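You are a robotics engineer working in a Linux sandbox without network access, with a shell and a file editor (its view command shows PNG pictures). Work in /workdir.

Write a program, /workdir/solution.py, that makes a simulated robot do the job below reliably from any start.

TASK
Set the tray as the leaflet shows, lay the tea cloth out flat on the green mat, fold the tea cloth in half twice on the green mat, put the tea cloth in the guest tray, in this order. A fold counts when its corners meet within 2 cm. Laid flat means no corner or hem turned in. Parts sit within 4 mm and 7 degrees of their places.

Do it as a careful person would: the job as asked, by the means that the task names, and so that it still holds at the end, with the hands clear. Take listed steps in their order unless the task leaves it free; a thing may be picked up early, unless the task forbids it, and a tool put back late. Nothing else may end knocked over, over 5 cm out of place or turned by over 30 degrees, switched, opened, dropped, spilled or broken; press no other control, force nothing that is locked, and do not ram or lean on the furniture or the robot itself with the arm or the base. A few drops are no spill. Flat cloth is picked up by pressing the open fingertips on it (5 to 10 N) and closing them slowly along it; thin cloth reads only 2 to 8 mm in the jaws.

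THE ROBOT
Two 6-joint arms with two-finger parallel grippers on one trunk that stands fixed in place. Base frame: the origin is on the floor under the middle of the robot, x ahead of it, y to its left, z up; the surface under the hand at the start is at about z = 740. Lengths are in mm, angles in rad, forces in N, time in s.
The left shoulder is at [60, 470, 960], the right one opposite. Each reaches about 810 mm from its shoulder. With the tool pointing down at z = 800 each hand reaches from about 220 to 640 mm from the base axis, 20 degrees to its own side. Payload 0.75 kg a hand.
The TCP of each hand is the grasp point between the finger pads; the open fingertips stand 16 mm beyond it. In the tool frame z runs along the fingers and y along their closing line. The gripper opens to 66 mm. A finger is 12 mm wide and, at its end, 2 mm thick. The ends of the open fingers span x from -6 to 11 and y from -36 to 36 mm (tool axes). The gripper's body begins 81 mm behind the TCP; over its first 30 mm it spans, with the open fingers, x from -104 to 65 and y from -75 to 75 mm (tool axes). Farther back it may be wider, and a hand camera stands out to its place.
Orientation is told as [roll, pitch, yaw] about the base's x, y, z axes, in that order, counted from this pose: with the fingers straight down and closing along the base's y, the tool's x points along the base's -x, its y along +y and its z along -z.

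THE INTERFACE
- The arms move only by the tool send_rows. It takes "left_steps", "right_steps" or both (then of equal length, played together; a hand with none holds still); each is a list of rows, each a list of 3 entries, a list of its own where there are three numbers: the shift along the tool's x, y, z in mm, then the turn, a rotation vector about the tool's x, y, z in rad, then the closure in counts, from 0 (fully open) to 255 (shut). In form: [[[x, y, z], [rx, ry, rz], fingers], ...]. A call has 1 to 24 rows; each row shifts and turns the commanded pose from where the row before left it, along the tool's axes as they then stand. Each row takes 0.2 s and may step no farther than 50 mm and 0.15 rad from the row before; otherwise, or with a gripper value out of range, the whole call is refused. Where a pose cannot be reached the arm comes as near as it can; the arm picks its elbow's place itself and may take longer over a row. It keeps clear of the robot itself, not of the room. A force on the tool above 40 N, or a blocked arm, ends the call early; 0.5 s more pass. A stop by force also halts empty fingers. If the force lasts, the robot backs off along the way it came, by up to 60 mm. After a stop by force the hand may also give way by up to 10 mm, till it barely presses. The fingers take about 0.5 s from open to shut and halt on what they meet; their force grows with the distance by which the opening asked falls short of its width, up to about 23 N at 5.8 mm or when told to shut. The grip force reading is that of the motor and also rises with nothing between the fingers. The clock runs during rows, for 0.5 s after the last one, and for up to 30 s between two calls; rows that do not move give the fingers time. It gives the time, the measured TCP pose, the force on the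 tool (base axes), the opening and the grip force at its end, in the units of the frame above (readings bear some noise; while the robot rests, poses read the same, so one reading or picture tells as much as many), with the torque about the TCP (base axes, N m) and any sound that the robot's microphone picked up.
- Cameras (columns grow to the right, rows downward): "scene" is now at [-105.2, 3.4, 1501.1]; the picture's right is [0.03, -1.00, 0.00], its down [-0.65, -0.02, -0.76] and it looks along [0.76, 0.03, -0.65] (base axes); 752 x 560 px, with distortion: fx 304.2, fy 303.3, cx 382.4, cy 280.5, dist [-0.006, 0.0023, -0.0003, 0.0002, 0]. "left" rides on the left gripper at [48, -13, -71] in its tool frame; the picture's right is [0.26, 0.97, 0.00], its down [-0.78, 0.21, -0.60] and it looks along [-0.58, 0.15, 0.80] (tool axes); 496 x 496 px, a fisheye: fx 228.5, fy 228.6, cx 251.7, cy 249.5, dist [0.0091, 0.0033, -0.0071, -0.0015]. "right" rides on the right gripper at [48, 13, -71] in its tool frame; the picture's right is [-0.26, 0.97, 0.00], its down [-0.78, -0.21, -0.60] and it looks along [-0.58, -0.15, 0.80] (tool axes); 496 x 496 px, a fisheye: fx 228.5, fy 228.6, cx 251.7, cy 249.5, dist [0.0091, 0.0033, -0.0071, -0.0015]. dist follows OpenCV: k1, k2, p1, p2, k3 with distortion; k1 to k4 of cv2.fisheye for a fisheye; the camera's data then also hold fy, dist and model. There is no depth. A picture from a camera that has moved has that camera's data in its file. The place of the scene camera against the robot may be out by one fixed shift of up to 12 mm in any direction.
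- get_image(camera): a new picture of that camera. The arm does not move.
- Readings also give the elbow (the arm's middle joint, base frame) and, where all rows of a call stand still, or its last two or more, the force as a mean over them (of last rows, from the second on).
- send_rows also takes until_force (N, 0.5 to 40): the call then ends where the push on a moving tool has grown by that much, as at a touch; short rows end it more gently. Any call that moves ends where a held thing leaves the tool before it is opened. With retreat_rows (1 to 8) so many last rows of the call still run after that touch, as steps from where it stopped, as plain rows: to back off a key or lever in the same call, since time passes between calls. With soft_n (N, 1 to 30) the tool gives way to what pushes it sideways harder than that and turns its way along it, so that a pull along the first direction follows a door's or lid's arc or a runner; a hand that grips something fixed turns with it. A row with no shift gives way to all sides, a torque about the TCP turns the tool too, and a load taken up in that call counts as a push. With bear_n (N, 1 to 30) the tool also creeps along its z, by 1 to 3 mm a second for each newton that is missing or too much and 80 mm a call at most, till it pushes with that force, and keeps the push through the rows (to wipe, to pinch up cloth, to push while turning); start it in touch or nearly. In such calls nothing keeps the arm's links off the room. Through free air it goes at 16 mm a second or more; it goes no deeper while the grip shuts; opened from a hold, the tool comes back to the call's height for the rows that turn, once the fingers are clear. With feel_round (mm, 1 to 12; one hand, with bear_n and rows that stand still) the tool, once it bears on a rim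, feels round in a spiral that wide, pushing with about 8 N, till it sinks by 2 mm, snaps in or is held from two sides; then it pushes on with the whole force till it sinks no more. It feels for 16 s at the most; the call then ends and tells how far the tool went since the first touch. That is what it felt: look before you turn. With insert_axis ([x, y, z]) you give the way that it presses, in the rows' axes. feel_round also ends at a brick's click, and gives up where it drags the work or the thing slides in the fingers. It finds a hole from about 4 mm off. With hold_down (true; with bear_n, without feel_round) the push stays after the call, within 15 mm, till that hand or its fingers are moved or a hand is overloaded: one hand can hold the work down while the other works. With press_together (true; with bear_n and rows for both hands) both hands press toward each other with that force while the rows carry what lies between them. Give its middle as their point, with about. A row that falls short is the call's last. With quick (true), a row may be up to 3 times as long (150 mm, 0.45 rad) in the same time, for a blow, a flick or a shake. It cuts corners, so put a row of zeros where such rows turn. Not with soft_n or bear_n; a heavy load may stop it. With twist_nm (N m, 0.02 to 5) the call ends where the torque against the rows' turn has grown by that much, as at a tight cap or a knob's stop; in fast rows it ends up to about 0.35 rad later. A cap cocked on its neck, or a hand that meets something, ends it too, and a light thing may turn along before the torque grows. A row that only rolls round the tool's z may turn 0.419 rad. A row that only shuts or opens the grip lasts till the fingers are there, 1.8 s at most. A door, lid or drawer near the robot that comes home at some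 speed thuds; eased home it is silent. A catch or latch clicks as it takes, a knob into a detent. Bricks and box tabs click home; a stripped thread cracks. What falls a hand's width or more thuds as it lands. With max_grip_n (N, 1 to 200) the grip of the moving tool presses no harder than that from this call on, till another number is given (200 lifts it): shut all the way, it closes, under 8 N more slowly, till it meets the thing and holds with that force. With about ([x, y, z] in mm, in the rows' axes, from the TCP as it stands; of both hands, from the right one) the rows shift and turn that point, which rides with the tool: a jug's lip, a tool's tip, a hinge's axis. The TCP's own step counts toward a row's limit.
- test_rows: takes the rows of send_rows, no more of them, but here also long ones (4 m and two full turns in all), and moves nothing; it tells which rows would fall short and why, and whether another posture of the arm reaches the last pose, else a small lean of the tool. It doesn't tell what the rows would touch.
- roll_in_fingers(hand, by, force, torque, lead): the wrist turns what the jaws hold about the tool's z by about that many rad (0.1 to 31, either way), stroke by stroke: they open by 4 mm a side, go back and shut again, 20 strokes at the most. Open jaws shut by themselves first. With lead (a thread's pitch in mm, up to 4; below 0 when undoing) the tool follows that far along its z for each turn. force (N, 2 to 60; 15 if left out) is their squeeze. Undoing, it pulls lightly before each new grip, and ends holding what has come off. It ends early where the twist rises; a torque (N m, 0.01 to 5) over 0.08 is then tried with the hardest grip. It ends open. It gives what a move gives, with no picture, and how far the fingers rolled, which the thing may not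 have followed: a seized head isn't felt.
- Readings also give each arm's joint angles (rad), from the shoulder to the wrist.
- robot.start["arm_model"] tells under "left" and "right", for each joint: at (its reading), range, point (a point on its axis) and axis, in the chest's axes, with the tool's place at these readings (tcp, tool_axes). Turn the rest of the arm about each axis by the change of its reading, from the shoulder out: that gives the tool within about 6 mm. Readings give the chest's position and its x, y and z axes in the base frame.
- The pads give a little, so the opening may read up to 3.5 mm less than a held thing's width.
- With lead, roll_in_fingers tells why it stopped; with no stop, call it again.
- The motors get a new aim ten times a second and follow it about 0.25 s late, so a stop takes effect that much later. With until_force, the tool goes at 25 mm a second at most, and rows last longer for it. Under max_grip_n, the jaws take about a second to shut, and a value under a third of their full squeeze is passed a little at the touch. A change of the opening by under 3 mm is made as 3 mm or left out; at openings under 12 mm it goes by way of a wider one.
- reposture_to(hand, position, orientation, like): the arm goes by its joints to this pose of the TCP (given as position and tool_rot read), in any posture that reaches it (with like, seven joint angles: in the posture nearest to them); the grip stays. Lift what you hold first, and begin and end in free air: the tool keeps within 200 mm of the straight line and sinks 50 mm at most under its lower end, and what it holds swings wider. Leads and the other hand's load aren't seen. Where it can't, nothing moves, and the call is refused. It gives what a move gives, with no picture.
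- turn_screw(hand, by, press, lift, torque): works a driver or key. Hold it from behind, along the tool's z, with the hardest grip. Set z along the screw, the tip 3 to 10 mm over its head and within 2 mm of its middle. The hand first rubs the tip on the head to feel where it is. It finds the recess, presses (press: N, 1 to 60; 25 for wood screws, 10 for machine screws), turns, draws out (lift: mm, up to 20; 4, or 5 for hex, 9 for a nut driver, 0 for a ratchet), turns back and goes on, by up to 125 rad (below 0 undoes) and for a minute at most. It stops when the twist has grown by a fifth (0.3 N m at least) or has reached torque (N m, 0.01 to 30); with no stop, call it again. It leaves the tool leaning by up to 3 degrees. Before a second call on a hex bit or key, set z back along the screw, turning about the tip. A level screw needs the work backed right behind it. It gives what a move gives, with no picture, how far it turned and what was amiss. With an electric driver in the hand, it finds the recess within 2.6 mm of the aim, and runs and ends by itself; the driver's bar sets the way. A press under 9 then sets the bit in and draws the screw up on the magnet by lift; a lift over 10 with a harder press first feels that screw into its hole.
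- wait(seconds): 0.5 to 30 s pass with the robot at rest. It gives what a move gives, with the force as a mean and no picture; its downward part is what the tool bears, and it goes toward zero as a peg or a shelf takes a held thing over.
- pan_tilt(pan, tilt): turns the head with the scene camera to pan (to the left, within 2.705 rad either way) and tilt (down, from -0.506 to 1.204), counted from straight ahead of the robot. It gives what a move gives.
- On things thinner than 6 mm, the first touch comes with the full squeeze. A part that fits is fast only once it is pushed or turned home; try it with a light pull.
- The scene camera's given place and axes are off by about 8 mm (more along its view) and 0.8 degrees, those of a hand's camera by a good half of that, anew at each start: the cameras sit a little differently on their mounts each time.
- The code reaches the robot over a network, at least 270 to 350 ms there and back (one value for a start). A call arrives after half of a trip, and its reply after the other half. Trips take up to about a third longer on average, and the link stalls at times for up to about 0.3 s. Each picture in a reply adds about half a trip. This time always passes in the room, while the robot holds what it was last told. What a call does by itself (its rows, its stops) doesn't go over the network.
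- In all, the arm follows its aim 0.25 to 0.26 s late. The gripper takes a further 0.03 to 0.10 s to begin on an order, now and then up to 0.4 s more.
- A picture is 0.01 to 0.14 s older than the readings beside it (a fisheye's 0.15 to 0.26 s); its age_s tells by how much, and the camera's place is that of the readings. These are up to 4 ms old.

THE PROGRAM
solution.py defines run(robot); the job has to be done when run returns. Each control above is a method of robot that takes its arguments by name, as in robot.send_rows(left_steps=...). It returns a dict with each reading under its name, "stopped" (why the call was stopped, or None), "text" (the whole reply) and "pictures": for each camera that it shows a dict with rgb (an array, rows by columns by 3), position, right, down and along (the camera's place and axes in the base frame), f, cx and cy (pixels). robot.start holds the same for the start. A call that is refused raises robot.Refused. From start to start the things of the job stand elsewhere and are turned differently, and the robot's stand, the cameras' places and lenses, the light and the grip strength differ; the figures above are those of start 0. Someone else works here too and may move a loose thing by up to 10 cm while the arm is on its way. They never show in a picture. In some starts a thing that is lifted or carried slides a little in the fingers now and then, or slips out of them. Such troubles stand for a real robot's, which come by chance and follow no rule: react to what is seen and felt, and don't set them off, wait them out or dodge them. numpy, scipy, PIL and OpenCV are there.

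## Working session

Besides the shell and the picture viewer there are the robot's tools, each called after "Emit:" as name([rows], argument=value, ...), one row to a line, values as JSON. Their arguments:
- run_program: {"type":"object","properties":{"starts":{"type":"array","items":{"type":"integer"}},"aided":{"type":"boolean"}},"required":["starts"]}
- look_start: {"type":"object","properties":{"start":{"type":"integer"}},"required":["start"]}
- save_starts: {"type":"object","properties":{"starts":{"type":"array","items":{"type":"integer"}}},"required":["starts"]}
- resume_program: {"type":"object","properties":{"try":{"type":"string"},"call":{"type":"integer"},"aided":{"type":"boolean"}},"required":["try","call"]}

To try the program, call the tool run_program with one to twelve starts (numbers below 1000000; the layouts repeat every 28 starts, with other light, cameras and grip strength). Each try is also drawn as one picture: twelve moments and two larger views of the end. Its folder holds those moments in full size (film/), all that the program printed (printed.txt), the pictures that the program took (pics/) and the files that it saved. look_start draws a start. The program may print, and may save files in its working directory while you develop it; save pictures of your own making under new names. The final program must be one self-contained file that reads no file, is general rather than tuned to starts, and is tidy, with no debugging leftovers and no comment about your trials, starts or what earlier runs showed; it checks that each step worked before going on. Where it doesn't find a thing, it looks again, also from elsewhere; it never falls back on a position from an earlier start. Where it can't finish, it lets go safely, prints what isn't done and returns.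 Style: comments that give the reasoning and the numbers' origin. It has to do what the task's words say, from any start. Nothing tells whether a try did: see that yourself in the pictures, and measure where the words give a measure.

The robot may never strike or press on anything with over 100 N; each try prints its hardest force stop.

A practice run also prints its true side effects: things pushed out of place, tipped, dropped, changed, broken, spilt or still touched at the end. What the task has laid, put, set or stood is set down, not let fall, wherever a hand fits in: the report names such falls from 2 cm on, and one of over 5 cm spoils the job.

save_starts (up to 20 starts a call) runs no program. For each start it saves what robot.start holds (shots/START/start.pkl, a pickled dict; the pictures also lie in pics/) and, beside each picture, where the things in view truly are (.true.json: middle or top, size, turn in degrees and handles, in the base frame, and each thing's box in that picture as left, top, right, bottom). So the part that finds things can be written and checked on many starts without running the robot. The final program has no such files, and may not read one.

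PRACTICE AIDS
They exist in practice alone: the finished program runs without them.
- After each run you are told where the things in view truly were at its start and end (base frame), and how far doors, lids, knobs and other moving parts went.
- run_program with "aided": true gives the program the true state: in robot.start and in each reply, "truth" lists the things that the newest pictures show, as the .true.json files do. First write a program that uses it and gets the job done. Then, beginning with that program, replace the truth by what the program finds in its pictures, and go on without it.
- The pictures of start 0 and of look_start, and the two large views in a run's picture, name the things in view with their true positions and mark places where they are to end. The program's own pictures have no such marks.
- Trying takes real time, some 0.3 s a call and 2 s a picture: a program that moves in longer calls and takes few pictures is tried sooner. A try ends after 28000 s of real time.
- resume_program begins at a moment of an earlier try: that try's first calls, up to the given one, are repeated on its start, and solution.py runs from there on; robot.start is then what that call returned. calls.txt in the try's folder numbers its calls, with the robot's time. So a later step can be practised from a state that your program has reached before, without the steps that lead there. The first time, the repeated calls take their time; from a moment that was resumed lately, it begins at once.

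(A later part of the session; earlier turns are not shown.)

```bash
cd /workdir && cat src/82_spreading.py src/84_folding.py devhead.py exp/common2.py exp/e46.py exp/e47.py
```

```text
class Spreading(ClothHands):
    """Gets the cloth out of its basket and flat on the mat. Each round looks at how it lies
    and does the one thing that helps most."""

    def spread(self):
        """Returns the flat cloth's outline."""
        tried, strokes, lack = [], 0, np.inf
        for _ in range(36):
            shape = self.survey()
            corners = shape.square()
            try:
                if corners:
                    before, lack = lack, self.lack_of(shape, corners)
                    if lack < 1:
                        return shape
                    # Strokes take out ripples. If they no longer help, a hem is tucked in.
                    strokes += 1 if lack < 0.8 * before else 2
                    if strokes < 9 and self.smooth(shape, corners, tried):
                        continue
                strokes, lack = 0, np.inf
                on_basket = (self.room.beside("basket", shape.outline) < 8).mean()
                pair = None if on_basket > 0.3 else self.best_pair(shape, tried, hems_only=on_basket > 0.03)
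                if pair:
                    self.hang_and_lay(*pair)
                elif on_basket > 0.85:
                    self.out_of_basket(shape, tried)
                else:
                    self.draw_out(shape, tried, on_basket > 0.03)
            except Trouble as trouble:
                self.recover(trouble)
        raise Trouble("the tea cloth would not lie flat")

    def recover(self, trouble):
        """After a slip or a stop: set down what is still held, and free the hands."""
        print("trying again:", trouble)
        holding = [hand for hand in HANDS if self.holds(hand)]
        for hand in holding:
            point, axes = self.arms.pose(hand)
            top = max([TABLE] + [thing[2] for name, thing in self.room.things.items()
                                 if name != "leaflet" and self.room.beside(name, point) < 25])
            pose = self.arms.swung(hand, at(point, min(point[2], top + 15)), tool_axes(yaw_of(axes)), most=0.8)
            if pose and self.room.clearance(pose, 32.0) > 2:
                self.arms.move({hand: pose}, 14)
            self.let_go([hand])
        self.let_go([hand for hand in HANDS if hand not in holding] or HANDS)

    @staticmethod
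    def repeats(tried, points):
        """How often these spots have been tried already."""
        return sum(np.shape(old) == np.shape(points) and norm(old - points).max() < 20 for old in tried)

    # ---- onto the mat

    def out_of_basket(self, shape, tried):
        """Draw the cloth onto the mat by the smoother of its two corners on that side."""
        hand = "left"
        over = self.arms.reaching(hand, at(shape.place[:2], BASKET_FLOOR + 5))
        shape = over and self.close_up({hand: over}, 190.0, 340.0)[hand]
        if shape is None:
            raise Trouble("the tea cloth was not found in its basket")
        options = []
        box = rectangle(shape.place, shape.size)
        for corner, before, after in zip(box, np.roll(box, 1, 0), np.roll(box, -1, 0)):
            inward = unit(unit(before - corner) + unit(after - corner))
            spot = corner + 50 * inward
            patch = spot + np.mgrid[-16:17:2, -16:17:2].reshape(2, -1).T
            rough = np.log(shape.view.colours(at(patch, shape.z))[:, 0] + 5).std()
            # Facing outward, the hand can tilt toward the mat later.
            pose = at(spot, BASKET_FLOOR), tool_axes(bearing(-inward))
            if self.arms.reaches(hand, pose):
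                options.append((rough + (inward[1] < 0) + 2 * self.repeats(tried, spot), pose, inward))
        if not options:
            raise Trouble("the basket is out of reach")
        _, pose, inward = min(options, key=lambda option: option[0])
        tried.append(pose[0][:2])
        if self.pinch({hand: pose}, WIDE_GRIP, lift=45.0):
            raise Trouble("the tea cloth could not be pinched in its basket")
        self.drag(hand, self.mat[:2] + [-20, -20], inward)

    def drag(self, hand, goal, inward):
        """Draw a held corner to goal, or as far as the hand reaches, with the cloth trailing."""
        point, axes = self.arms.pose(hand)
        way = goal - point[:2]
        axes = tool_axes(yaw_of(axes) + np.clip(wrap(bearing(-way) - bearing(inward)), -1.2, 1.2))
        for share in np.arange(1, 0.1, -0.05):
            end = point[:2] + share * way
            path = [self.arms.swung(hand, at(xy, z), axes)
                    for xy, z in ((end - 0.3 * share * way, max(point[2], TABLE + 15)), (end, TABLE + 12))]
            if all(path) and self.touching(hand, end, yaw_of(axes), 50.0):
                self.arms.move({hand: path}, 12)
                return self.unpinch([hand], 50.0)
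        raise Trouble("there is no room to draw the tea cloth out")

    def draw_out(self, shape, tried, from_basket):
        """Draw the cloth by one corner: away from the basket, or else toward the mat's far or near side."""
        options = []
        for corner in shape.corners:
            if from_basket:
                goal = self.mat[:2] + [40, -165]
            else:
                goal = np.array([self.mat[0] + 150 * np.sign(self.mat[0] - shape.place[0]), np.mean(self.free_width())])
            for hand in HANDS:
                for pose in self.corner_poses(hand, shape, corner)[:1]:
                    behind = (shape.place[:2] - corner.tip) @ unit(goal - shape.place[:2])
                    cost = behind + 40 * corner.angle + 0.3 * norm(goal - SHOULDER[hand][:2])
                    options.append((cost + 100 * self.repeats(tried, corner.tip), hand, corner, pose, goal))
        if not options:
            raise Trouble("no corner of the tea cloth is within reach")
        _, hand, corner, pose, goal = min(options, key=lambda option: option[0])
        tried.append(corner.tip)
        self.pinch_corners({hand: corner}, {hand: pose})
        self.drag(hand, goal, corner.inward)

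    # ---- opening it by its own weight

    def best_pair(self, shape, tried, hems_only):
        """The two corners most likely to be the ends of one hem, by hand; the pinches there;
        whether the cloth then trails away from the robot; and whether a hem was seen."""
        options = []
        for first in shape.corners:
            for second in shape.corners:
                line = first.tip - second.tip
                # Going counter-clockwise from first to second, the bulk of the cloth lies to the left.
                if norm(line) < 140 or (shape.outline.mean(0) - first.tip) @ left_of(line) > 0:
                    continue
                hem = shape.hem(first, second)
                merit = sum(abs(c.striped) + (0.85 < c.angle < 1.7) - (c.angle > 2) for c in (first, second))
                merit += 1.5 * hem + norm(line) / 300 - 1.5 * self.repeats(tried, np.array([first.tip, second.tip]))
                for away in (True, False):
                    across = unit(line)[1] * (1 if away else -1)
                    if across > -0.3 and (hem or not hems_only):
                        options.append((merit + 0.8 * away + 0.3 * across, first, second, away, hem))
        for _, first, second, away, hem in sorted(options, key=lambda option: -option[0])[:12]:
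            corners = dict(zip(HANDS, (first, second) if away else (second, first)))
            lefts, rights = (self.corner_poses(hand, shape, corners[hand]) for hand in HANDS)
            for i, j in sorted(np.ndindex(len(lefts), len(rights)), key=sum):
                poses = {"left": lefts[i], "right": rights[j]}
                if hands_apart([lefts[i], rights[j]]) > 15 \
                        and self.hanging_route(Pair(self.arms, self.room, poses, upright=True), away, hem):
                    tried.append(np.array([first.tip, second.tip]))
                    return corners, poses, away, hem
        return None

    def hanging_route(self, pair, away, hem):
        """The stations up into the air and those down onto the mat, or None if out of reach.
        The cloth is laid the way round that it was picked up; otherwise the held hem tucks in."""
        low, high = self.free_width()
        y = np.clip(0.0, *sorted([min(low + 185, (low + high) / 2), max(high - 185, (low + high) / 2)]))
        turned = wrap(np.pi / 2 - pair.start[3])
        # The pinches sit 27 mm from the hem and gather 40 mm more; an unknown hold may hang longer.
        length = CLOTH - 67 if hem else CLOTH - 30
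        way = 1 if away else -1
        end = pair.station([self.mat[0] - 130 * way, y], TABLE + 12, turned)
        for ahead in np.arange(190.0, 90.0, -15.0):
            start = pair.station([self.mat[0] + ahead * way, y], TABLE + length + 60, turned)
            up = rising(pair.start, np.r_[(start[:2] + end[:2]) / 2, start[2:]])
            down = np.r_[[start], laying(start, end, length)]
            clear = self.room.beside("leaflet", start[:2] + np.array([[0, -150], [0, 150]])).min() > 15
            if clear and pair.paths(np.r_[up, down]):
                return up, down
        return None

    def hang_and_lay(self, corners, poses, away, hem):
        """Lift the cloth by two corners, so that it falls open, and lay it down again."""
        insets = self.pinch_corners(corners, poses)
        pair = Pair(self.arms, self.room, {hand: self.arms.pose(hand) for hand in HANDS}, upright=True)
        route = self.hanging_route(pair, away, hem)
        if route is None:
            raise Trouble("the tea cloth can't be lifted from where it is held")
        up, down = route
        pair.go(up, STEADY)
        # Each pinch has gathered the hem as far as its inner fingertip.
        taut = CLOTH - (sum(insets.values()) + CORNER_GRIP) / np.sqrt(2) if hem else 340.0
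        if taut > pair.start[4] + 5:
            pair.go([np.r_[up[-1, :4], taut]], 5, until_force=7.0)
            down[:, 4] = norm(self.arms.pose("left")[0] - self.arms.pose("right")[0])
        pair.go(down[:2], 14)
        self.arms.grip(HANDS, [0] * 4)      # the swinging dies away
        pair.go(down[2:], 12)
        self.unpinch(HANDS, 50.0)

    # ---- smoothing

    def goal_of(self, tips):
        """The place nearest to the present one at which the whole square is on the mat."""
        place = square_place(tips)
        low, high = self.free_width()
        most = np.clip((high - low - CLOTH - 16) / CLOTH, 0.0, 0.12)
        yaw = self.mat[2] + np.clip(place[2] - self.mat[2], -most, most)
        half = CLOTH / 2 * (1 + abs(yaw - self.mat[2])) + 14
        room = max(MAT_SIZE[0] / 2 - half, 0), max((high - low) / 2 - half, 0)
        middle = np.array([self.mat[0], (low + high) / 2])
        return np.r_[middle + np.clip(place[:2] - middle, np.negative(room), room), yaw]

    def lack_of(self, shape, corners):
        """Below 1 if the cloth lies flat on the mat. Flat, the outline measures 97 % of the
        square, and its tips come within 8 mm of the square's; a turned-in hem takes 7 % or more."""
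        tips = np.array([corner.tip for corner in corners])
        askew = norm(tips - rectangle(square_place(tips), (CLOTH, CLOTH))).max()
        astray = norm(rectangle(square_place(tips), (CLOTH, CLOTH)) - rectangle(self.goal_of(tips), (CLOTH, CLOTH))).max()
        return max(askew / 9, astray / 11, (0.97 - shape.area / CLOTH ** 2) / 0.025)

    def smooth(self, shape, corners, tried):
        """Stroke two corners outward to where they belong. Returns whether that could be done."""
        tips = np.array([corner.tip for corner in corners])
        goal = self.goal_of(tips)
        shift = goal[:2] - tips.mean(0)
        outward = unit(rectangle(goal, (1, 1)) - goal[:2])
        ways = rectangle(goal, (CLOTH, CLOTH)) - tips
        # Cloth can be pulled but not pushed, and the soft joints give 4 mm.
        ways += outward * (4 + np.maximum(-(ways * outward).sum(1, keepdims=True), 0))
        starts = np.array([shape.inside(tip, -way, 20.0) for tip, way in zip(tips, outward)])
        options = []
        for left, right in ((3, 1), (2, 0), (3, 0), (2, 1)):
            diagonal = abs(left - right) == 2
            merit = norm(ways[[left, right]]).sum() * (1 if diagonal else 0.7)
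            options.append((merit, {"left": (starts[left], ways[left]), "right": (starts[right], ways[right])}))
        if norm(shift) > 20:
            # It has to move as a whole: by the middle of the hem that goes ahead.
            middles = (tips + np.roll(tips, -1, 0)) / 2
            middle = middles[np.argmax(middles @ shift)]
            start = shape.inside(middle, unit(tips.mean(0) - middle), 20.0)
            options += [(3 * norm(shift) + SIDE[hand] * start[1] / 100, {hand: (start, 1.1 * shift)}) for hand in HANDS]
        for _, strokes in sorted(options, key=lambda option: -option[0]):
            paths = {hand: self.stroking(hand, start, start + way) for hand, (start, way) in strokes.items()}
            if all(paths.values()):
                self.stroke(paths)
                return True
        return False


HALF = CLOTH / 2
FOLD_GRIP = 49.0        # the cloth buckles in steps of a sixth of 100 mm; this takes three of them
FOLD_HANG = HALF - 16   # what hangs below the fingertips from a pinched fold line
FOLD_INSET = 17.0       # from an edge to the middle of the 12 mm wide fingertips
HEM_INSET = 23.0        # the same at two hems, of which the lower may lie further in


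class Cloth(Spreading):
    """Folds the cloth and puts it in the tray. Carried corner to corner, so stiff a cloth buckles
    into a Z. So the hands pinch the fold line itself and lift it: both halves then hang side by
    side, equally long, and are laid down together."""

    def fold_route(self, poses, crease, turned, way):
        """The pair of hands and its stations for a fold whose crease is laid at `crease`, going
        along `way`, after the fold line has been turned by that much."""
        pair = Pair(self.arms, self.room, poses)
        down = laying(pair.station(crease - (FOLD_HANG + 50) * way, 0.0, turned),
                      pair.station(crease - 30 * way, TABLE + 16, turned), FOLD_HANG - 6)
        # The lower half lags behind by the bend under the fingers; a low drag draws it level.
        down = np.r_[down, [pair.station(crease - back * way, TABLE + 5, turned) for back in (22, 0)]]
        top = down[0] + [0, 0, 25, 0, 0]
        # Straight up first, so that both halves are drawn in alike.
        lifted = np.r_[pair.start[:2], top[2:3], pair.start[3:]]
        return pair, np.r_[[(pair.start + lifted) / 2, lifted, (lifted + top) / 2, top]], down

    def fold(self, poses, crease, turned, way):
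        if self.pinch(poses, FOLD_GRIP):
            raise Trouble("the fold line could not be pinched")
        pair, up, down = self.fold_route(poses, crease, turned, way)
        pair.go(up, 12)
        self.arms.grip(HANDS, [0] * 3)
        pair.go(down, 10)
        self.let_go(HANDS)

    def second_fold_plan(self, near, far):
        """The arguments of fold() for a fold line from near to far; None if out of reach. The
        hands stand one behind the other, so the near one leans back."""
        yaw = bearing(far - near)
        for far_hand, near_hand in (HANDS[::-1], HANDS):
            ahead = self.touching(far_hand, far, yaw, FOLD_GRIP)
            for least in (0.6, 0.7, 0.8) if ahead else ():
                poses = {far_hand: ahead, near_hand: self.touching(near_hand, near, yaw, FOLD_GRIP, least)}
                if poses[near_hand] and hands_apart(list(poses.values())) > 14:
                    # The crease is to face the tray and lie along its side, as far as reach allows.
                    for turned in np.array([1, 0.5, 0]) * wrap(self.tray[2] - yaw, np.pi):
                        way = -left_of(heading(yaw + turned))
                        for onward in (70, 100, 40):
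                            crease = (near + far) / 2 + onward * way + [5, 0]
                            packet = crease - HALF / 2 * way + rectangle(np.r_[0, 0, yaw + turned], (HALF, HALF))
                            pair, up, down = self.fold_route(poses, crease, turned, way)
                            if self.margin(packet) > 5 and pair.paths(np.r_[up, down][::-1]):
                                return poses, crease, turned, way
                    break
        return None

    def margin(self, points):
        """How far points lie inside the mat and off the basket."""
        return min((MAT_SIZE / 2 - abs(local(self.mat, points))).min(), self.room.beside("basket", points).min())

    def first_fold_plan(self, poses):
        """The arguments of fold() that leave the cloth on the mat, turned as little as can be,
        and with the second fold within reach even if it lies 12 mm off."""
        rim = np.concatenate([np.linspace([-HALF / 2, s * HALF], [HALF / 2, s * HALF], 4) for s in (-1, 1)])

        def cost(place):
            return (10 * max(15 - self.margin(world(place, rim)), 0) + 200 * abs(place[2])
                    + 0.2 * norm(place[:2] - [340, -35]))

        places = [self.mat + [x, y, yaw] for x in range(-100, 1, 20) for y in range(-80, 81, 8)
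                  for yaw in np.arange(-0.8, 0.81, 0.2)]
        ends = np.array([[FOLD_INSET - HALF / 2, 0], [HALF / 2 - HEM_INSET, 0]])
        for place in sorted(places, key=cost)[:500]:
            if all(self.second_fold_plan(*world(place, ends + off)) for off in ([-12, 0], [12, 12], [12, -12])):
                turned = wrap(place[2] + np.pi / 2 - bearing(poses["left"][0] - poses["right"][0]))
                plan = poses, world(place, [HALF / 2 - FOLD_HANG, 0]), turned, -heading(place[2])
                pair, up, down = self.fold_route(*plan)
                if pair.paths(np.r_[up, down]):
                    return plan
        raise Trouble("the mat leaves no place to fold the tea cloth within reach")

    def first_fold(self, shape):
        right, left = shape.halving(heading(shape.place[2]), (FOLD_INSET, FOLD_INSET))
        poses = {"left": self.touching("left", left, bearing(right - left), FOLD_GRIP),
                 "right": self.touching("right", right, bearing(left - right), FOLD_GRIP)}
        if not all(poses.values()):
            raise Trouble("there is no room to pinch the fold line")
        self.fold(*self.first_fold_plan(poses))

    def second_fold(self, shape):
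        yaw = shape.place[2] if shape.size[0] < shape.size[1] else wrap(shape.place[2] + np.pi / 2, np.pi)
        plan = self.second_fold_plan(*shape.halving(-left_of(heading(yaw)), (FOLD_INSET, HEM_INSET)))
        if plan is None:
            raise Trouble("the second fold is out of reach")
        self.fold(*plan)

# ---- dev harness
import pickle as _pk, sys as _sys, time as _time, traceback as _tb, base64 as _b64
np.set_printoptions(precision=1,suppress=True,linewidth=220)
LOG=[]; _OUT=[]
def P(*a):
    _OUT.append('[%d] '%(len(LOG)-1+OFFSET[0])+' '.join(('%.2f'%x if isinstance(x,float) else str(x)) for x in a))
OFFSET=[0]
class Rec:
    def __init__(s,robot): s._r=robot; s.start=robot.start; s.Refused=robot.Refused; LOG.append(('start',None,robot.start))
    def __getattr__(s,n):
        def f(**k):
            r=getattr(s._r,n)(**k); LOG.append((n,k,r))
            if r.get('stopped'): P('STOP',r['stopped'][:110])
            for l in r['text'].split('\n'):
                if 'reach' in l or 'sound' in l or 'short' in l: P('TEXT',l[:160])
            return r
        return f
def truth(name,arms=None):
    for n,k,r in LOG[::-1]:
        for t in r.get('truth') or []:
            if t['name']==name: return t
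def tomine(arms,p):
    m=np.array(truth('green mat')['top'],float); p=np.array(p,float)
    return at(world(arms.calibration.value['mat'],p[...,:2]-m[:2]),p[...,2])
SNAP={}
def snap(arms,**extra):
    d={k:v for k,v in arms.__dict__.items() if k not in('robot','reply','calibration')}
    SNAP[len(LOG)-1+OFFSET[0]]=_pk.dumps((d,arms.calibration.value,dict(extra,gain=arms.calibration.gain))); P('SNAP')
def restore(robot,blob):
    d,v,extra=_pk.loads(_b64.b64decode(blob)); a=Arms.__new__(Arms); a.__dict__.update(d); a.robot=robot
    a.calibration=Calibration(v['mat'],v['tray']); a.calibration.value=v; a.calibration.gain=extra.get('gain',{}); return a,extra
def harness(f):
    def go(robot):
        t=_time.time()
        try: f(Rec(robot))
        except Exception: P(_tb.format_exc())
        finally:
            P('real',_time.time()-t); open('out.txt','w').write('\n'.join(_OUT)+'\n'); _pk.dump(LOG,open('log.pkl','wb')); _pk.dump(SNAP,open('snap.pkl','wb'))
    return go
def cl(A,tag=''):
    A.look('scene'); t=truth('tea cloth'); P('CLOTH',tag,np.array(t['own_corners']).astype(int).tolist(),t['lies_open'],t['top_z'],{k:v for k,v in t.items() if k not in('name','centre','corners','top_z','own_corners','lies_open')}); return tomine(A,t['own_corners'])
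def err(A,h,pose,tag=''): p,R=A.pose(h); P(tag,h,'err',p-pose[0],np.degrees(turn_of(R@pose[1].T)),'F',A.force[h],'w',A.opening[h],A.reply[h+'_grasp_force'],A.reply['time'])

def resume(robot):
    "the snapshot whose left joints are those of robot.start"
    st=robot.start
    if 'left_position' not in st: st=robot.wait(seconds=0.5); OFFSET[1:]=[1]
    a=Arms.__new__(Arms); a.q={}; a.opening={}; a.force={}; a._read(st)
    k=min(BLOBS,key=lambda k:abs(np.array(BLOBS[k][1])-a.q['left']).max()); OFFSET[0]=BLOBS[k][0]; P('RESUME',k)
    A,extra=restore(robot,BLOBS[k][2]); A._read(st); return A,extra
def sides_of(c): c=np.array(c,float)[:,:2]; return norm(c-np.roll(c,-1,0)).round().astype(int).tolist()
def gaps():
    c=np.array(truth('tea cloth')['own_corners'],float); d=[norm(c[i,:2]-c[j,:2]) for i,j in ((0,1),(3,2),(0,3),(1,2),(0,2),(1,3))]
    return np.round(d).astype(int).tolist()
def traced(name):
    def f(self,*a,**k):
        P('>',name,*[x for x in a if isinstance(x,(bool,str,Trouble,np.bool_))],*[{h:c.tip.round().tolist() for h,c in x.items()} for x in a if isinstance(x,dict) and isinstance(list(x.values())[0],Corner)],*([{h:(p[0][0][:2].round().tolist(),(p[1][0]-p[0][0])[:2].round().tolist()) for h,p in a[0].items()}] if name=='stroke' else []))
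        self.last=name; return getattr(Cloth,name)(self,*a,**k)
    return f
class Dev(Cloth):
    last='in'
    def survey(J):
        s=Cloth.survey(J); t=truth('tea cloth'); LOG[-1][1]['survey']=J.last[:6]; c=s.square()
        P('SURVEY',J.last,'t',int(J.arms.reply['time']),'area %.2f'%(s.area/9e4),'lack %.1f'%J.lack_of(s,c) if c else 'box %d %d'%tuple(s.size),t['lies_open'],t['top_z'],np.array(t['own_corners']).astype(int).tolist(),gaps()); snap(J.arms,things=J.room.things); return s
    def bear_down(J,poses,force):
        r=Cloth.bear_down(J,poses,force); A=J.arms
        if J.last[:6] in('first_','second','into_t','out_of'):
            P('press',*[(h[0],'x %.1f y %.1f z %.1f roll %.1f tilt %.0f F %.0f up %.0f'%(*((A.pose(h)[0]-p)@R)[:2],(A.pose(h)[0]-p)[2],np.degrees(A.pose(h)[1][2,1]),np.degrees(np.arccos(-R[2,2])),A.force[h][2],r[h])) for h,(p,R) in poses.items()])
        return r
    def pinch(J,poses,opening,**k):
        if J.last[:6]=='first_':
            C=tomine(J.arms,truth('tea cloth')['own_corners']); P('aim off',[round(float((C[np.argsort(norm(C-p))[:2]].mean(0)-p)@R[:,1]),1) for p,R in poses.values()])
        r=Cloth.pinch(J,poses,opening,**k); P('pinched',[J.arms.opening[h] for h in poses]); return r
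    def fold(J,poses,crease,turned,way):
        P('fold',{h[0]:p[0][:2].round().tolist() for h,p in poses.items()},'crease',crease.round(),'turn %.2f'%turned,'way',way); Cloth.fold(J,poses,crease,turned,way)
for n in ('recover','out_of_basket','draw_out','hang_and_lay','stroke','first_fold','second_fold','into_tray'): setattr(Dev,n,traced(n))
def job(A,extra={}):
    room=Room(); room.put('tray',A.calibration.value['tray'],TRAY_SIZE,TRAY_TOP); room.things.update(extra.get('things',{})); return Dev(A,room)
print=P
def st(A,tag,pics=False):
    A.look('scene'); LOG[-1][1]['survey']=tag; t=truth('tea cloth'); c=tomine(A,t['own_corners']); ps=[A.pose(h)[0] for h in HANDS]
    P(tag,'tips',np.round(ps).astype(int).tolist(),'w',[A.opening[h] for h in HANDS],'C',c.round().astype(int).tolist(),gaps()[:4],t['top_z'])
    if pics: A.look('left'); A.look('right')
    return c
def tc(A,tag,pics=()):
    A.look('scene'); LOG[-1][1]['survey']=tag; t=truth('tea cloth'); C=tomine(A,t['own_corners'])
    P(tag,[A.pose(h)[0].round().astype(int).tolist() for h in HANDS],[A.opening[h] for h in HANDS],C.round().astype(int).tolist(),gaps()[:4],t['top_z'])
    for h in pics: A.look(h)
    return C
def scoop_axes(yaw,tilt):
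    "fingers swung toward yaw, closing in that plane; camera on the right of yaw... "
    return tool_axes(yaw-np.pi/2,tilt,yaw)
def scoop_pose(xy,z,yaw,tilt,w):
    R=scoop_axes(yaw,tilt); up=R[:,1]*np.sign(R[2,1]); return at(xy,z)+up*w/2,R
@harness
def run(robot):
    A,x=resume(robot); J=job(A,x); s=J.survey()
    right, left = s.halving(heading(s.place[2]), (FOLD_INSET, FOLD_INSET)); b=heading(s.place[2])*-BIAS; right=right+b; left=left+b
    poses = {"left": J.touching("left", left, bearing(right - left), FOLD_GRIP),"right": J.touching("right", right, bearing(left - right), FOLD_GRIP)}
    J.last='first_'; J.pinch(poses,FOLD_GRIP); span=norm(left-right); mid=(left+right)/2; a0=bearing(left-right)
    def go(pts,v=12,**k):
        ps={h:[(at(np.array([x,y])+SIDE[h]*span/2*heading(a),TABLE+z),about_z(a-np.pi/2)@about_y(-lean)@about_z(np.pi/2-a0)@poses[h][1]) for x,y,z,a,lean in pts] for h in HANDS}
        P([[A.joints(h,p) is not None for p in ps[h]] for h in HANDS],min(J.room.clearance(p,0) for h in HANDS for p in ps[h])); A.move(ps,v,**k)
    q=np.pi/2; L=FOLD_HANG
    go([(*mid,80,a0,0),(*mid,165,a0,0),(XC+L+50,YC,165,q,.6),(XC+L+50,YC,175,q,LEAN)]); A.grip(HANDS,[0]*4); tc(A,'hang',HANDS)
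    d=laying(np.array([XC+L+50,YC,0,q,LEAN]),np.array([XC+30,YC,18,q,LOW]),L-6)
    d[:,4]=np.interp(d[:,2],(18,60,150),(LOW,LOW+.25,LEAN))
    go([tuple(r) for r in d]+[(XC+22,YC,9,q,LOW),(XC,YC,8,q,LOW)],10); tc(A,'laid',HANDS)
    ps={h:A.pose(h) for h in HANDS}
    A.move({h:(p+R[:,1]*np.sign(R[2,1])*7,R) for h,(p,R) in ps.items()},4,opening=14.); A.grip(HANDS,[14.])
    A.move({h:[(p+R[:,1]*np.sign(R[2,1])*7-d*R[:,2]+up*UP,R) for d,up in ((30,-8),(50,10),(60,60))] for h,(p,R) in ps.items()},8); tc(A,'free',HANDS)
    J.survey()
    for h,sg in (('right',-1),('left',1)):
        J.come_over({h:(np.array([XC+45,YC+sg*200,765]),tool_axes(-sg*q,.3))},66); A.grip([h],[66]); tc(A,'side',[h]); A.park([h])
@harness
def run(robot):
    A,x=resume(robot); J=job(A,x); s=J.survey(); C=tc(A,'start')
    held=np.argsort(C[:,1])[:2]; foot=np.argsort(C[:,1])[2:]
    O=C[held].mean(0)[:2]; u=unit(C[foot].mean(0)[:2]-O); v=-left_of(u)
    P1=O-KIN*v+INS*u
    pl=J.touching("left",P1,bearing(-u),40.,.4); pl=(at(P1,pl[0][2]),pl[1])
    J.come_over({'left':(pl[0]+30*UP,pl[1])},40.); J.bear_down({'left':pl},4.); tc(A,'onflange',['left'])
    A.glide(['left'],np.linspace(40,14,6)[1:]); A.grip(['left'],[0,0]); tc(A,'gripped',['left'])
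    look=scoop_pose(O-45*v-60*u,TABLE+12,bearing(u),TILT,W)
    J.come_over({'right':look},W)
    A.move({'left':[A.swung('left',pl[0]+z*UP+at(a*v+z*.08*u,0),about_y(-.3*z/LIFT)@turn([-.25*z/LIFT,0,0])@pl[1]) for z,a in ((40,8),(LIFT,25))]},SLOW); C=tc(A,'lift',['right'])
    O=C[held].mean(0)[:2]; e=unit(A.pose('left')[0][:2]-INS*u-O); n=-left_of(e); n*=np.sign(n@u); P('edge',O,e)
    A.move({'right':[scoop_pose(O+a*e+d*n,TABLE+z,bearing(u),TILT,W) for a,d,z in ((35,-25,2),(35,DEPTH,2),(D,DEPTH,4))]},SLOW); C=tc(A,'under',['right'])
    end=scoop_pose(O+D*e+DEPTH*n,TABLE+4,bearing(u),TILT,12.)
    A.move({'right':end},4,opening=(W,12.)); A.grip(['right'],[0,0]); C=tc(A,'shut',HANDS)
    p,R=A.pose('right'); P('in hand',(C[held]-p)@R)
    snap(A,things=J.room.things,O=O,u=u,held=held,foot=foot)
    RK=pl[1]; X=450; L=272
    def both(X,y,z,th,span=SPAN,dy=0):
        d=np.array([0,-np.cos(th),np.sin(th)]); ps=np.array([X,y,TABLE+z]); pk=ps-[span,-dy,0]-DS*d; s=th/1.57
        return {'right':A.swung('right',ps,scoop_axes(np.pi/2,.73-SR*s)),'left':A.swung('left',pk,about_y(-.15*(1-s))@turn([-.25*(1-s)*(z>60)-ROT*s,0,0])@RK)}
    def go(pts,v=12):
        ps=[both(*p) for p in pts]; A.move({h:[p[h] for p in ps] for h in HANDS},v)
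    go([(X-15,-125,70,.4,SPAN-10),(X,-120,140,1.1),(X,-100,220,1.57),(X,-80,L+25,1.57)])
    for k in range(N):
        go([(X,-110,L+25,1.57),(X,YF-50,L+15,1.57)]); A.grip(HANDS,[0]*5); tc(A,'hang',HANDS if k==0 else ())
        go([(X,YF-20,L-5,1.57),(X,YF+40,L-20,1.57),(X,YF+100,L*.82,1.57),(X,YF+150,L*.69,1.57),(X,YF+205,140,1.57)]); C=tc(A,'top',['right'])
        if k<N-1: go([(X,YF+150,L*.75,1.57),(X,YF+80,L+10,1.57)])
    p,R=A.pose('right'); off=(C[held].mean(0)-p)@R; P('in hand',(C[held]-p)@R)
    snap(A,things=J.room.things,O=O,u=u,held=held,foot=foot)
    for k,angles in enumerate(((0,20,40),(55,70),(80,90))):
        f=C[foot].mean(0); end=f[:2]+[-22,28]; cy=f[1]+150
        go([(X+(end[0]-X)*min(1,a/60),cy+(end[1]-cy)*np.sin(np.radians(a)),12+(135-12)*np.cos(np.radians(a)),1.57*(1-a/90)) for a in angles],8); C=tc(A,'arc%d'%k,['right'])
    A.grip(HANDS,[24.]); J.back_off(HANDS); tc(A,'free',HANDS); J.survey()
```

```bash
cd /workdir && ls -d */ | head -50; ls runs 2>/dev/null | tail; cat zoom.py; cat tools.py | head -90; cat go.sh; cat mk.py
```

```text
exp/
pics/
runs/
shots/
src/
start0/
v/
065_start22
066_start22
067_start22
068_start22
069_start22
070_start22
071_start22
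072_start22
073_start22
074_start22
"zoom.py run tags centre span: scene zooms at tags, hand zooms at tag*"
import sys; from tools import *
L=load(sys.argv[1]); tags=sys.argv[2].split(','); ims=[]; tag=None
for i,(n,k,r) in enumerate(L):
    if n!='get_image': tag=None; continue
    tag=k.get('survey',tag); cam=k['camera']
    if cam=='scene': m=[t for t in r['truth'] if t['name']=='tea cloth'][0]['centre']
    if (cam=='scene' and tag in tags) or (cam!='scene' and (str(tag)+cam[0] in tags)):
        im=r['pictures'][cam]['rgb'][:360,68:428] if cam!='scene' else lookat(r['pictures'][cam],m,span=float(sys.argv[3]),n=360)
        im=(255*(im/255.)**.65).astype(np.uint8).copy(); cv2.putText(im,'%d %s %s'%(i,cam[0],tag),(5,20),0,.55,(255,255,0),1); ims.append(im)
sheet(ims,min(5,len(ims)),'a')
import numpy as np, cv2, pickle, glob, json
from PIL import Image
def load(run):
    return pickle.load(open(glob.glob(f'/workdir/runs/{run}log.pkl' if run[-1]=='/' else f'/workdir/runs/{run}*/log.pkl')[0],'rb'))
def project(c,P):
    P=np.asarray(P,float)-c['position']
    x,y,z=P@c['right'],P@c['down'],P@c['along']; k=c['dist']
    if c['model']=='fisheye':
        r=np.hypot(x,y)+1e-9; t=np.arctan2(r,z); t2=t*t
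        s=t*(1+t2*(k[0]+t2*(k[1]+t2*(k[2]+t2*k[3]))))/r; u,v=x*s,y*s
    else:
        a,b=x/z,y/z; r2=a*a+b*b; s=1+r2*(k[0]+r2*(k[1]+r2*k[4]))
        u=a*s+2*k[2]*a*b+k[3]*(r2+2*a*a); v=b*s+k[2]*(r2+2*b*b)+2*k[3]*a*b
    return np.stack([c['cx']+c['f']*u,c['cy']+c['fy']*v],-1)
def plane(c,o,ex,ey,w,h,interp=cv2.INTER_CUBIC):
    i,j=np.meshgrid(np.arange(w)-w/2,np.arange(h)-h/2)
    uv=project(c,np.array(o)+i[...,None]*np.array(ex)+j[...,None]*np.array(ey)).astype(np.float32)
    return cv2.remap(c['rgb'],uv[...,0],uv[...,1],interp)
def lookat(c,P,span=100,n=400):
    d=np.array(P)-c['position']; d/=np.linalg.norm(d); ex=np.cross(d,[0,0,1.]); ex/=np.linalg.norm(ex); ey=np.cross(d,ex)
    return plane(c,P,ex*span/n,ey*span/n,n,n)
def sheet(ims,cols,name):
    h=max(i.shape[0] for i in ims); w=max(i.shape[1] for i in ims); rows=-(-len(ims)//cols)
    W=np.zeros((rows*h,cols*w,3),np.uint8)
    for k,i in enumerate(ims):
        if i.ndim==2: i=np.dstack([i]*3)
        W[k//cols*h:k//cols*h+i.shape[0],k%cols*w:k%cols*w+i.shape[1]]=i
    Image.fromarray(W).save('/workdir/v/'+name+'.png')
def pics(run,cams=None,first=0,cols=4,name='a',scale=1.0,gamma=1.0):
    L=load(run); ims=[]; idx=[]
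    for i,(n,k,r) in enumerate(L):
        if i>=first and n=='get_image' and (cams is None or k['camera'] in cams):
            im=r['pictures'][k['camera']]['rgb']
            if k['camera']=='scene': im=im[32:528,128:624]
            im=(255*(im/255.)**gamma).astype(np.uint8)
            im=cv2.resize(im,None,fx=scale,fy=scale,interpolation=cv2.INTER_AREA); cv2.putText(im,str(i),(5,20),0,.6,(255,255,0),2); ims.append(im); idx.append(i)
    sheet(ims,cols,name); return idx
def views(run,S=None,call=None):
    "calibrated Views of a run: {index:View}, calibration"
    import dev
    S=S or dev.ns(); d=glob.glob(f'/workdir/runs/{run}'+'*'*(run[-1]!='/'))[0]; sn=pickle.load(open(d+'/snap.pkl','rb'))
    v=pickle.loads(sn[call or max(sn)])[1]; c=S.Calibration(v['mat'],v['tray']); c.value=v; out={}; op={'left':66,'right':66}
    for i,(n,k,r) in enumerate(load(run)):
        for h in op: op[h]=r.get(h+'_grip_width',op[h])
        if n=='get_image':
            w=S.View(k['camera'],r['pictures'][k['camera']]); w.opening=op.get(k['camera']); w.truth={t['name']:t for t in r.get('truth') or []}; out[i]=c.place(w)
    gain=pickle.loads(sn[call or max(sn)])[2].get('gain')
    if gain:
        for w in out.values(): w.image*=gain[w.name]
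    else:
        for n in ('scene','left','right'):
            vs=[w for w in out.values() if w.name==n]
            if vs: c.balance(vs)
    return out,c,S
def up(im,g=.8): return (255*(np.clip(im,0,255)/255.)**g).astype(np.uint8)[::-1,::-1].copy()
def plans(run,size=160,scale=.4,cols=4,z=742,first=0,marks=True,cams=('left','right')):
    V,c,S=views(run); L=load(run); ims=[]; C=None
    for i,v in V.items():
        t=v.truth
        if 'green mat' in t: m=t['green mat']['top'][:2]
        if i<first or 'centre' not in L[i][1]: continue
        sz=L[i][1].get('size',size); sc=scale*sz/size
        p=S.Plan(v,L[i][1]['centre'],sz,z,sc); im=up(p.image,.7); n=im.shape[0]-1
        if marks and 'tea cloth' in t:
            C=np.array(t['tea cloth']['own_corners']); C[:,:2]=S.world(c.value['mat'],C[:,:2]-m)
            for k,q in enumerate(C):
                w=v.on_plane(v.project(q),z); r,cc=(w[:2]-p.origin)/sc; cv2.circle(im,(int(n-cc),int(n-r)),4,[(255,0,0),(255,255,0),(0,255,255),(255,0,255)][k],1)
        cv2.putText(im,str(i),(5,20),0,.6,(255,255,0),2); ims.append(im)
    sheet(ims,cols,'a')
def sides(run,cols=6,first=0,span=130,n=300):
    V,c,S=views(run); L=load(run); ims=[]
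    for i,v in V.items():
        if i<first or 'point' not in L[i][1]: continue
        Pp=np.array(L[i][1]['point'],float); d=S.unit(Pp-v.position); ex=S.unit(np.cross(d,[0,0,1.])); ey=np.cross(d,ex)
        g=(np.mgrid[:n,:n]-n/2)*span/n
        im=up(v.colours(Pp+g[1][...,None]*ex+g[0][...,None]*ey),.6)[::-1,::-1].copy()
        cv2.putText(im,str(i)+' '+L[i][1].get('tag',''),(5,20),0,.5,(255,255,0),1); ims.append(im)
    sheet(ims,cols,'a')
def shot(s,S):
    "balanced scene View of a saved start, its truth, mat, tray"
    st=pickle.load(open(f'/workdir/shots/{s}/start.pkl','rb')); v=S.View('scene',st['pictures']['scene'])
    T=json.load(open(glob.glob(f'/workdir/shots/{s}/pics/*scene.true.json')[0])); T=T if isinstance(T,list) else T['things']
    t={x['name']:x for x in T}; m=np.r_[t['green mat']['top'][:2],0.]; c=S.Calibration(m,m-[5,330,0]); c.balance([v]); return v,t,c
#!/bin/bash
# go.sh exp.py 'PARAMS' snaps...
f=$1; p=$2; shift 2; (echo "$p"; cat $f) > /tmp/cur.py; python3 mk.py /tmp/cur.py "$@"
"mk.py exp.py [run_dir:call ...]: dev build; snapshots are keyed by the robot's time and left position"
import sys,pickle,base64,glob; from dev import build
s=build()+open('devhead.py').read(); B={}
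for a in sys.argv[2:]:
    d,c=a.split(':'); c=int(c); sn=pickle.load(open(f'runs/{d}/snap.pkl','rb'))
    B[a]=(c,pickle.loads(sn[c])[0]['q']['left'].tolist(),base64.b64encode(sn[c]))
s+='BLOBS=%r\n'%B
s+=open(sys.argv[1]).read(); compile(s,'s','exec'); open('solution.py','w').write(s)
```

```bash
cd /workdir && python3 zoom.py 073 lift,liftr,hang,hangl,hangr,top,topr,arc0r,arc1r,arc2r,free,freel,freer 330 2>&1; cat runs/073_start22/out.txt | cut -c1-220
```

```text
[148] RESUME 072_start22:148
[150] SURVEY in t 347 area 0.48 box 158 310 0.52 756.00 [[471, -144, 743], [471, -136, 748], [473, 157, 742], [470, 157, 741]] [8, 3, 301, 293, 301, 293]
[150] SNAP
[151] start [[291, 641, 988], [290, -640, 985]] [14.3, 14.1] [[471, -144, 743], [471, -136, 748], [473, 157, 742], [470, 157, 741]] [8, 3, 301, 293] 756.00
[155] onflange [[333, -128, 746], [291, -640, 987]] [40.3, 14.1] [[471, -144, 743], [471, -136, 748], [473, 157, 742], [470, 157, 741]] [8, 3, 301, 293] 756.00
[159] gripped [[334, -129, 745], [291, -641, 988]] [4.8, 14.1] [[461, -149, 743], [460, -142, 747], [474, 151, 742], [471, 151, 741]] [7, 3, 300, 293] 756.00
[163] lift [[356, -118, 834], [432, -189, 766]] [1.8, 40.3] [[449, -161, 741], [450, -153, 745], [471, 140, 742], [469, 140, 741]] [8, 2, 302, 294] 844.00
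[164] edge [ 449.6 -156.6] [-1.   0.3]
[166] under [[357, -118, 835], [435, -117, 761]] [1.8, 39.4] [[465, -119, 760], [466, -120, 769], [471, 139, 742], [469, 140, 741]] [1, 2, 259, 259] 846.00
[170] shut [[357, -118, 838], [432, -122, 753]] [1.8, 11.2] [[465, -120, 762], [460, -116, 775], [471, 139, 742], [469, 139, 741]] [6, 2, 259, 255] 848.00
[172] in hand [[-32.8   8.1  -5. ]
 [-27.8  19.9 -11.9]]
[172] SNAP
[177] hang [[343, -169, 1045], [449, -169, 1026]] [1.8, 2.4] [[476, -178, 1024], [475, -170, 1044], [456, -163, 759], [446, -173, 756]] [8, 14, 30, 20] 1055.00
[182] top [[339, 84, 890], [445, 88, 884]] [1.8, 2.4] [[473, 79, 881], [470, 87, 904], [477, -78, 743], [453, -85, 746]] [9, 25, 165, 165] 904.00
[187] hang [[343, -169, 1040], [451, -173, 1028]] [1.8, 2.4] [[477, -183, 1026], [474, -174, 1048], [467, -179, 763], [458, -175, 757]] [9, 10, 21, 9] 1051.00
[190] top [[338, 83, 889], [445, 89, 883]] [1.8, 2.4] [[473, 79, 881], [469, 88, 903], [474, -82, 743], [452, -89, 745]] [10, 23, 169, 170] 903.00
[191] in hand [[-28.5  -8.7  -4.8]
 [-24.5  12.2 -16.2]]
[191] SNAP
[193] arc0 [[337, -20, 855], [444, -15, 841]] [1.8, 2.4] [[472, -24, 839], [468, -15, 862], [474, -75, 743], [453, -84, 745]] [10, 23, 63, 60] 866.00
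[196] arc1 [[335, -55, 802], [441, -43, 796]] [1.8, 2.4] [[469, -51, 794], [464, -43, 817], [474, -75, 743], [453, -84, 745]] [9, 23, 37, 34] 817.00
[199] arc2 [[335, -61, 754], [440, -51, 751]] [1.8, 2.4] [[471, -55, 751], [462, -51, 772], [475, -72, 744], [453, -81, 744]] [10, 24, 32, 25] 772.00
[203] free [[294, -53, 809], [452, -94, 809]] [23.8, 24.4] [[469, -84, 743], [469, -82, 755], [478, -77, 744], [456, -86, 743]] [2, 24, 13, 10] 767.00
[208] SURVEY in t 463 area 0.26 box 170 155 0.28 767.00 [[469, -84, 743], [469, -82, 755], [478, -77, 744], [456, -86, 743]] [2, 24, 13, 10, 11, 14]
[208] SNAP
[208] real 261.86
```

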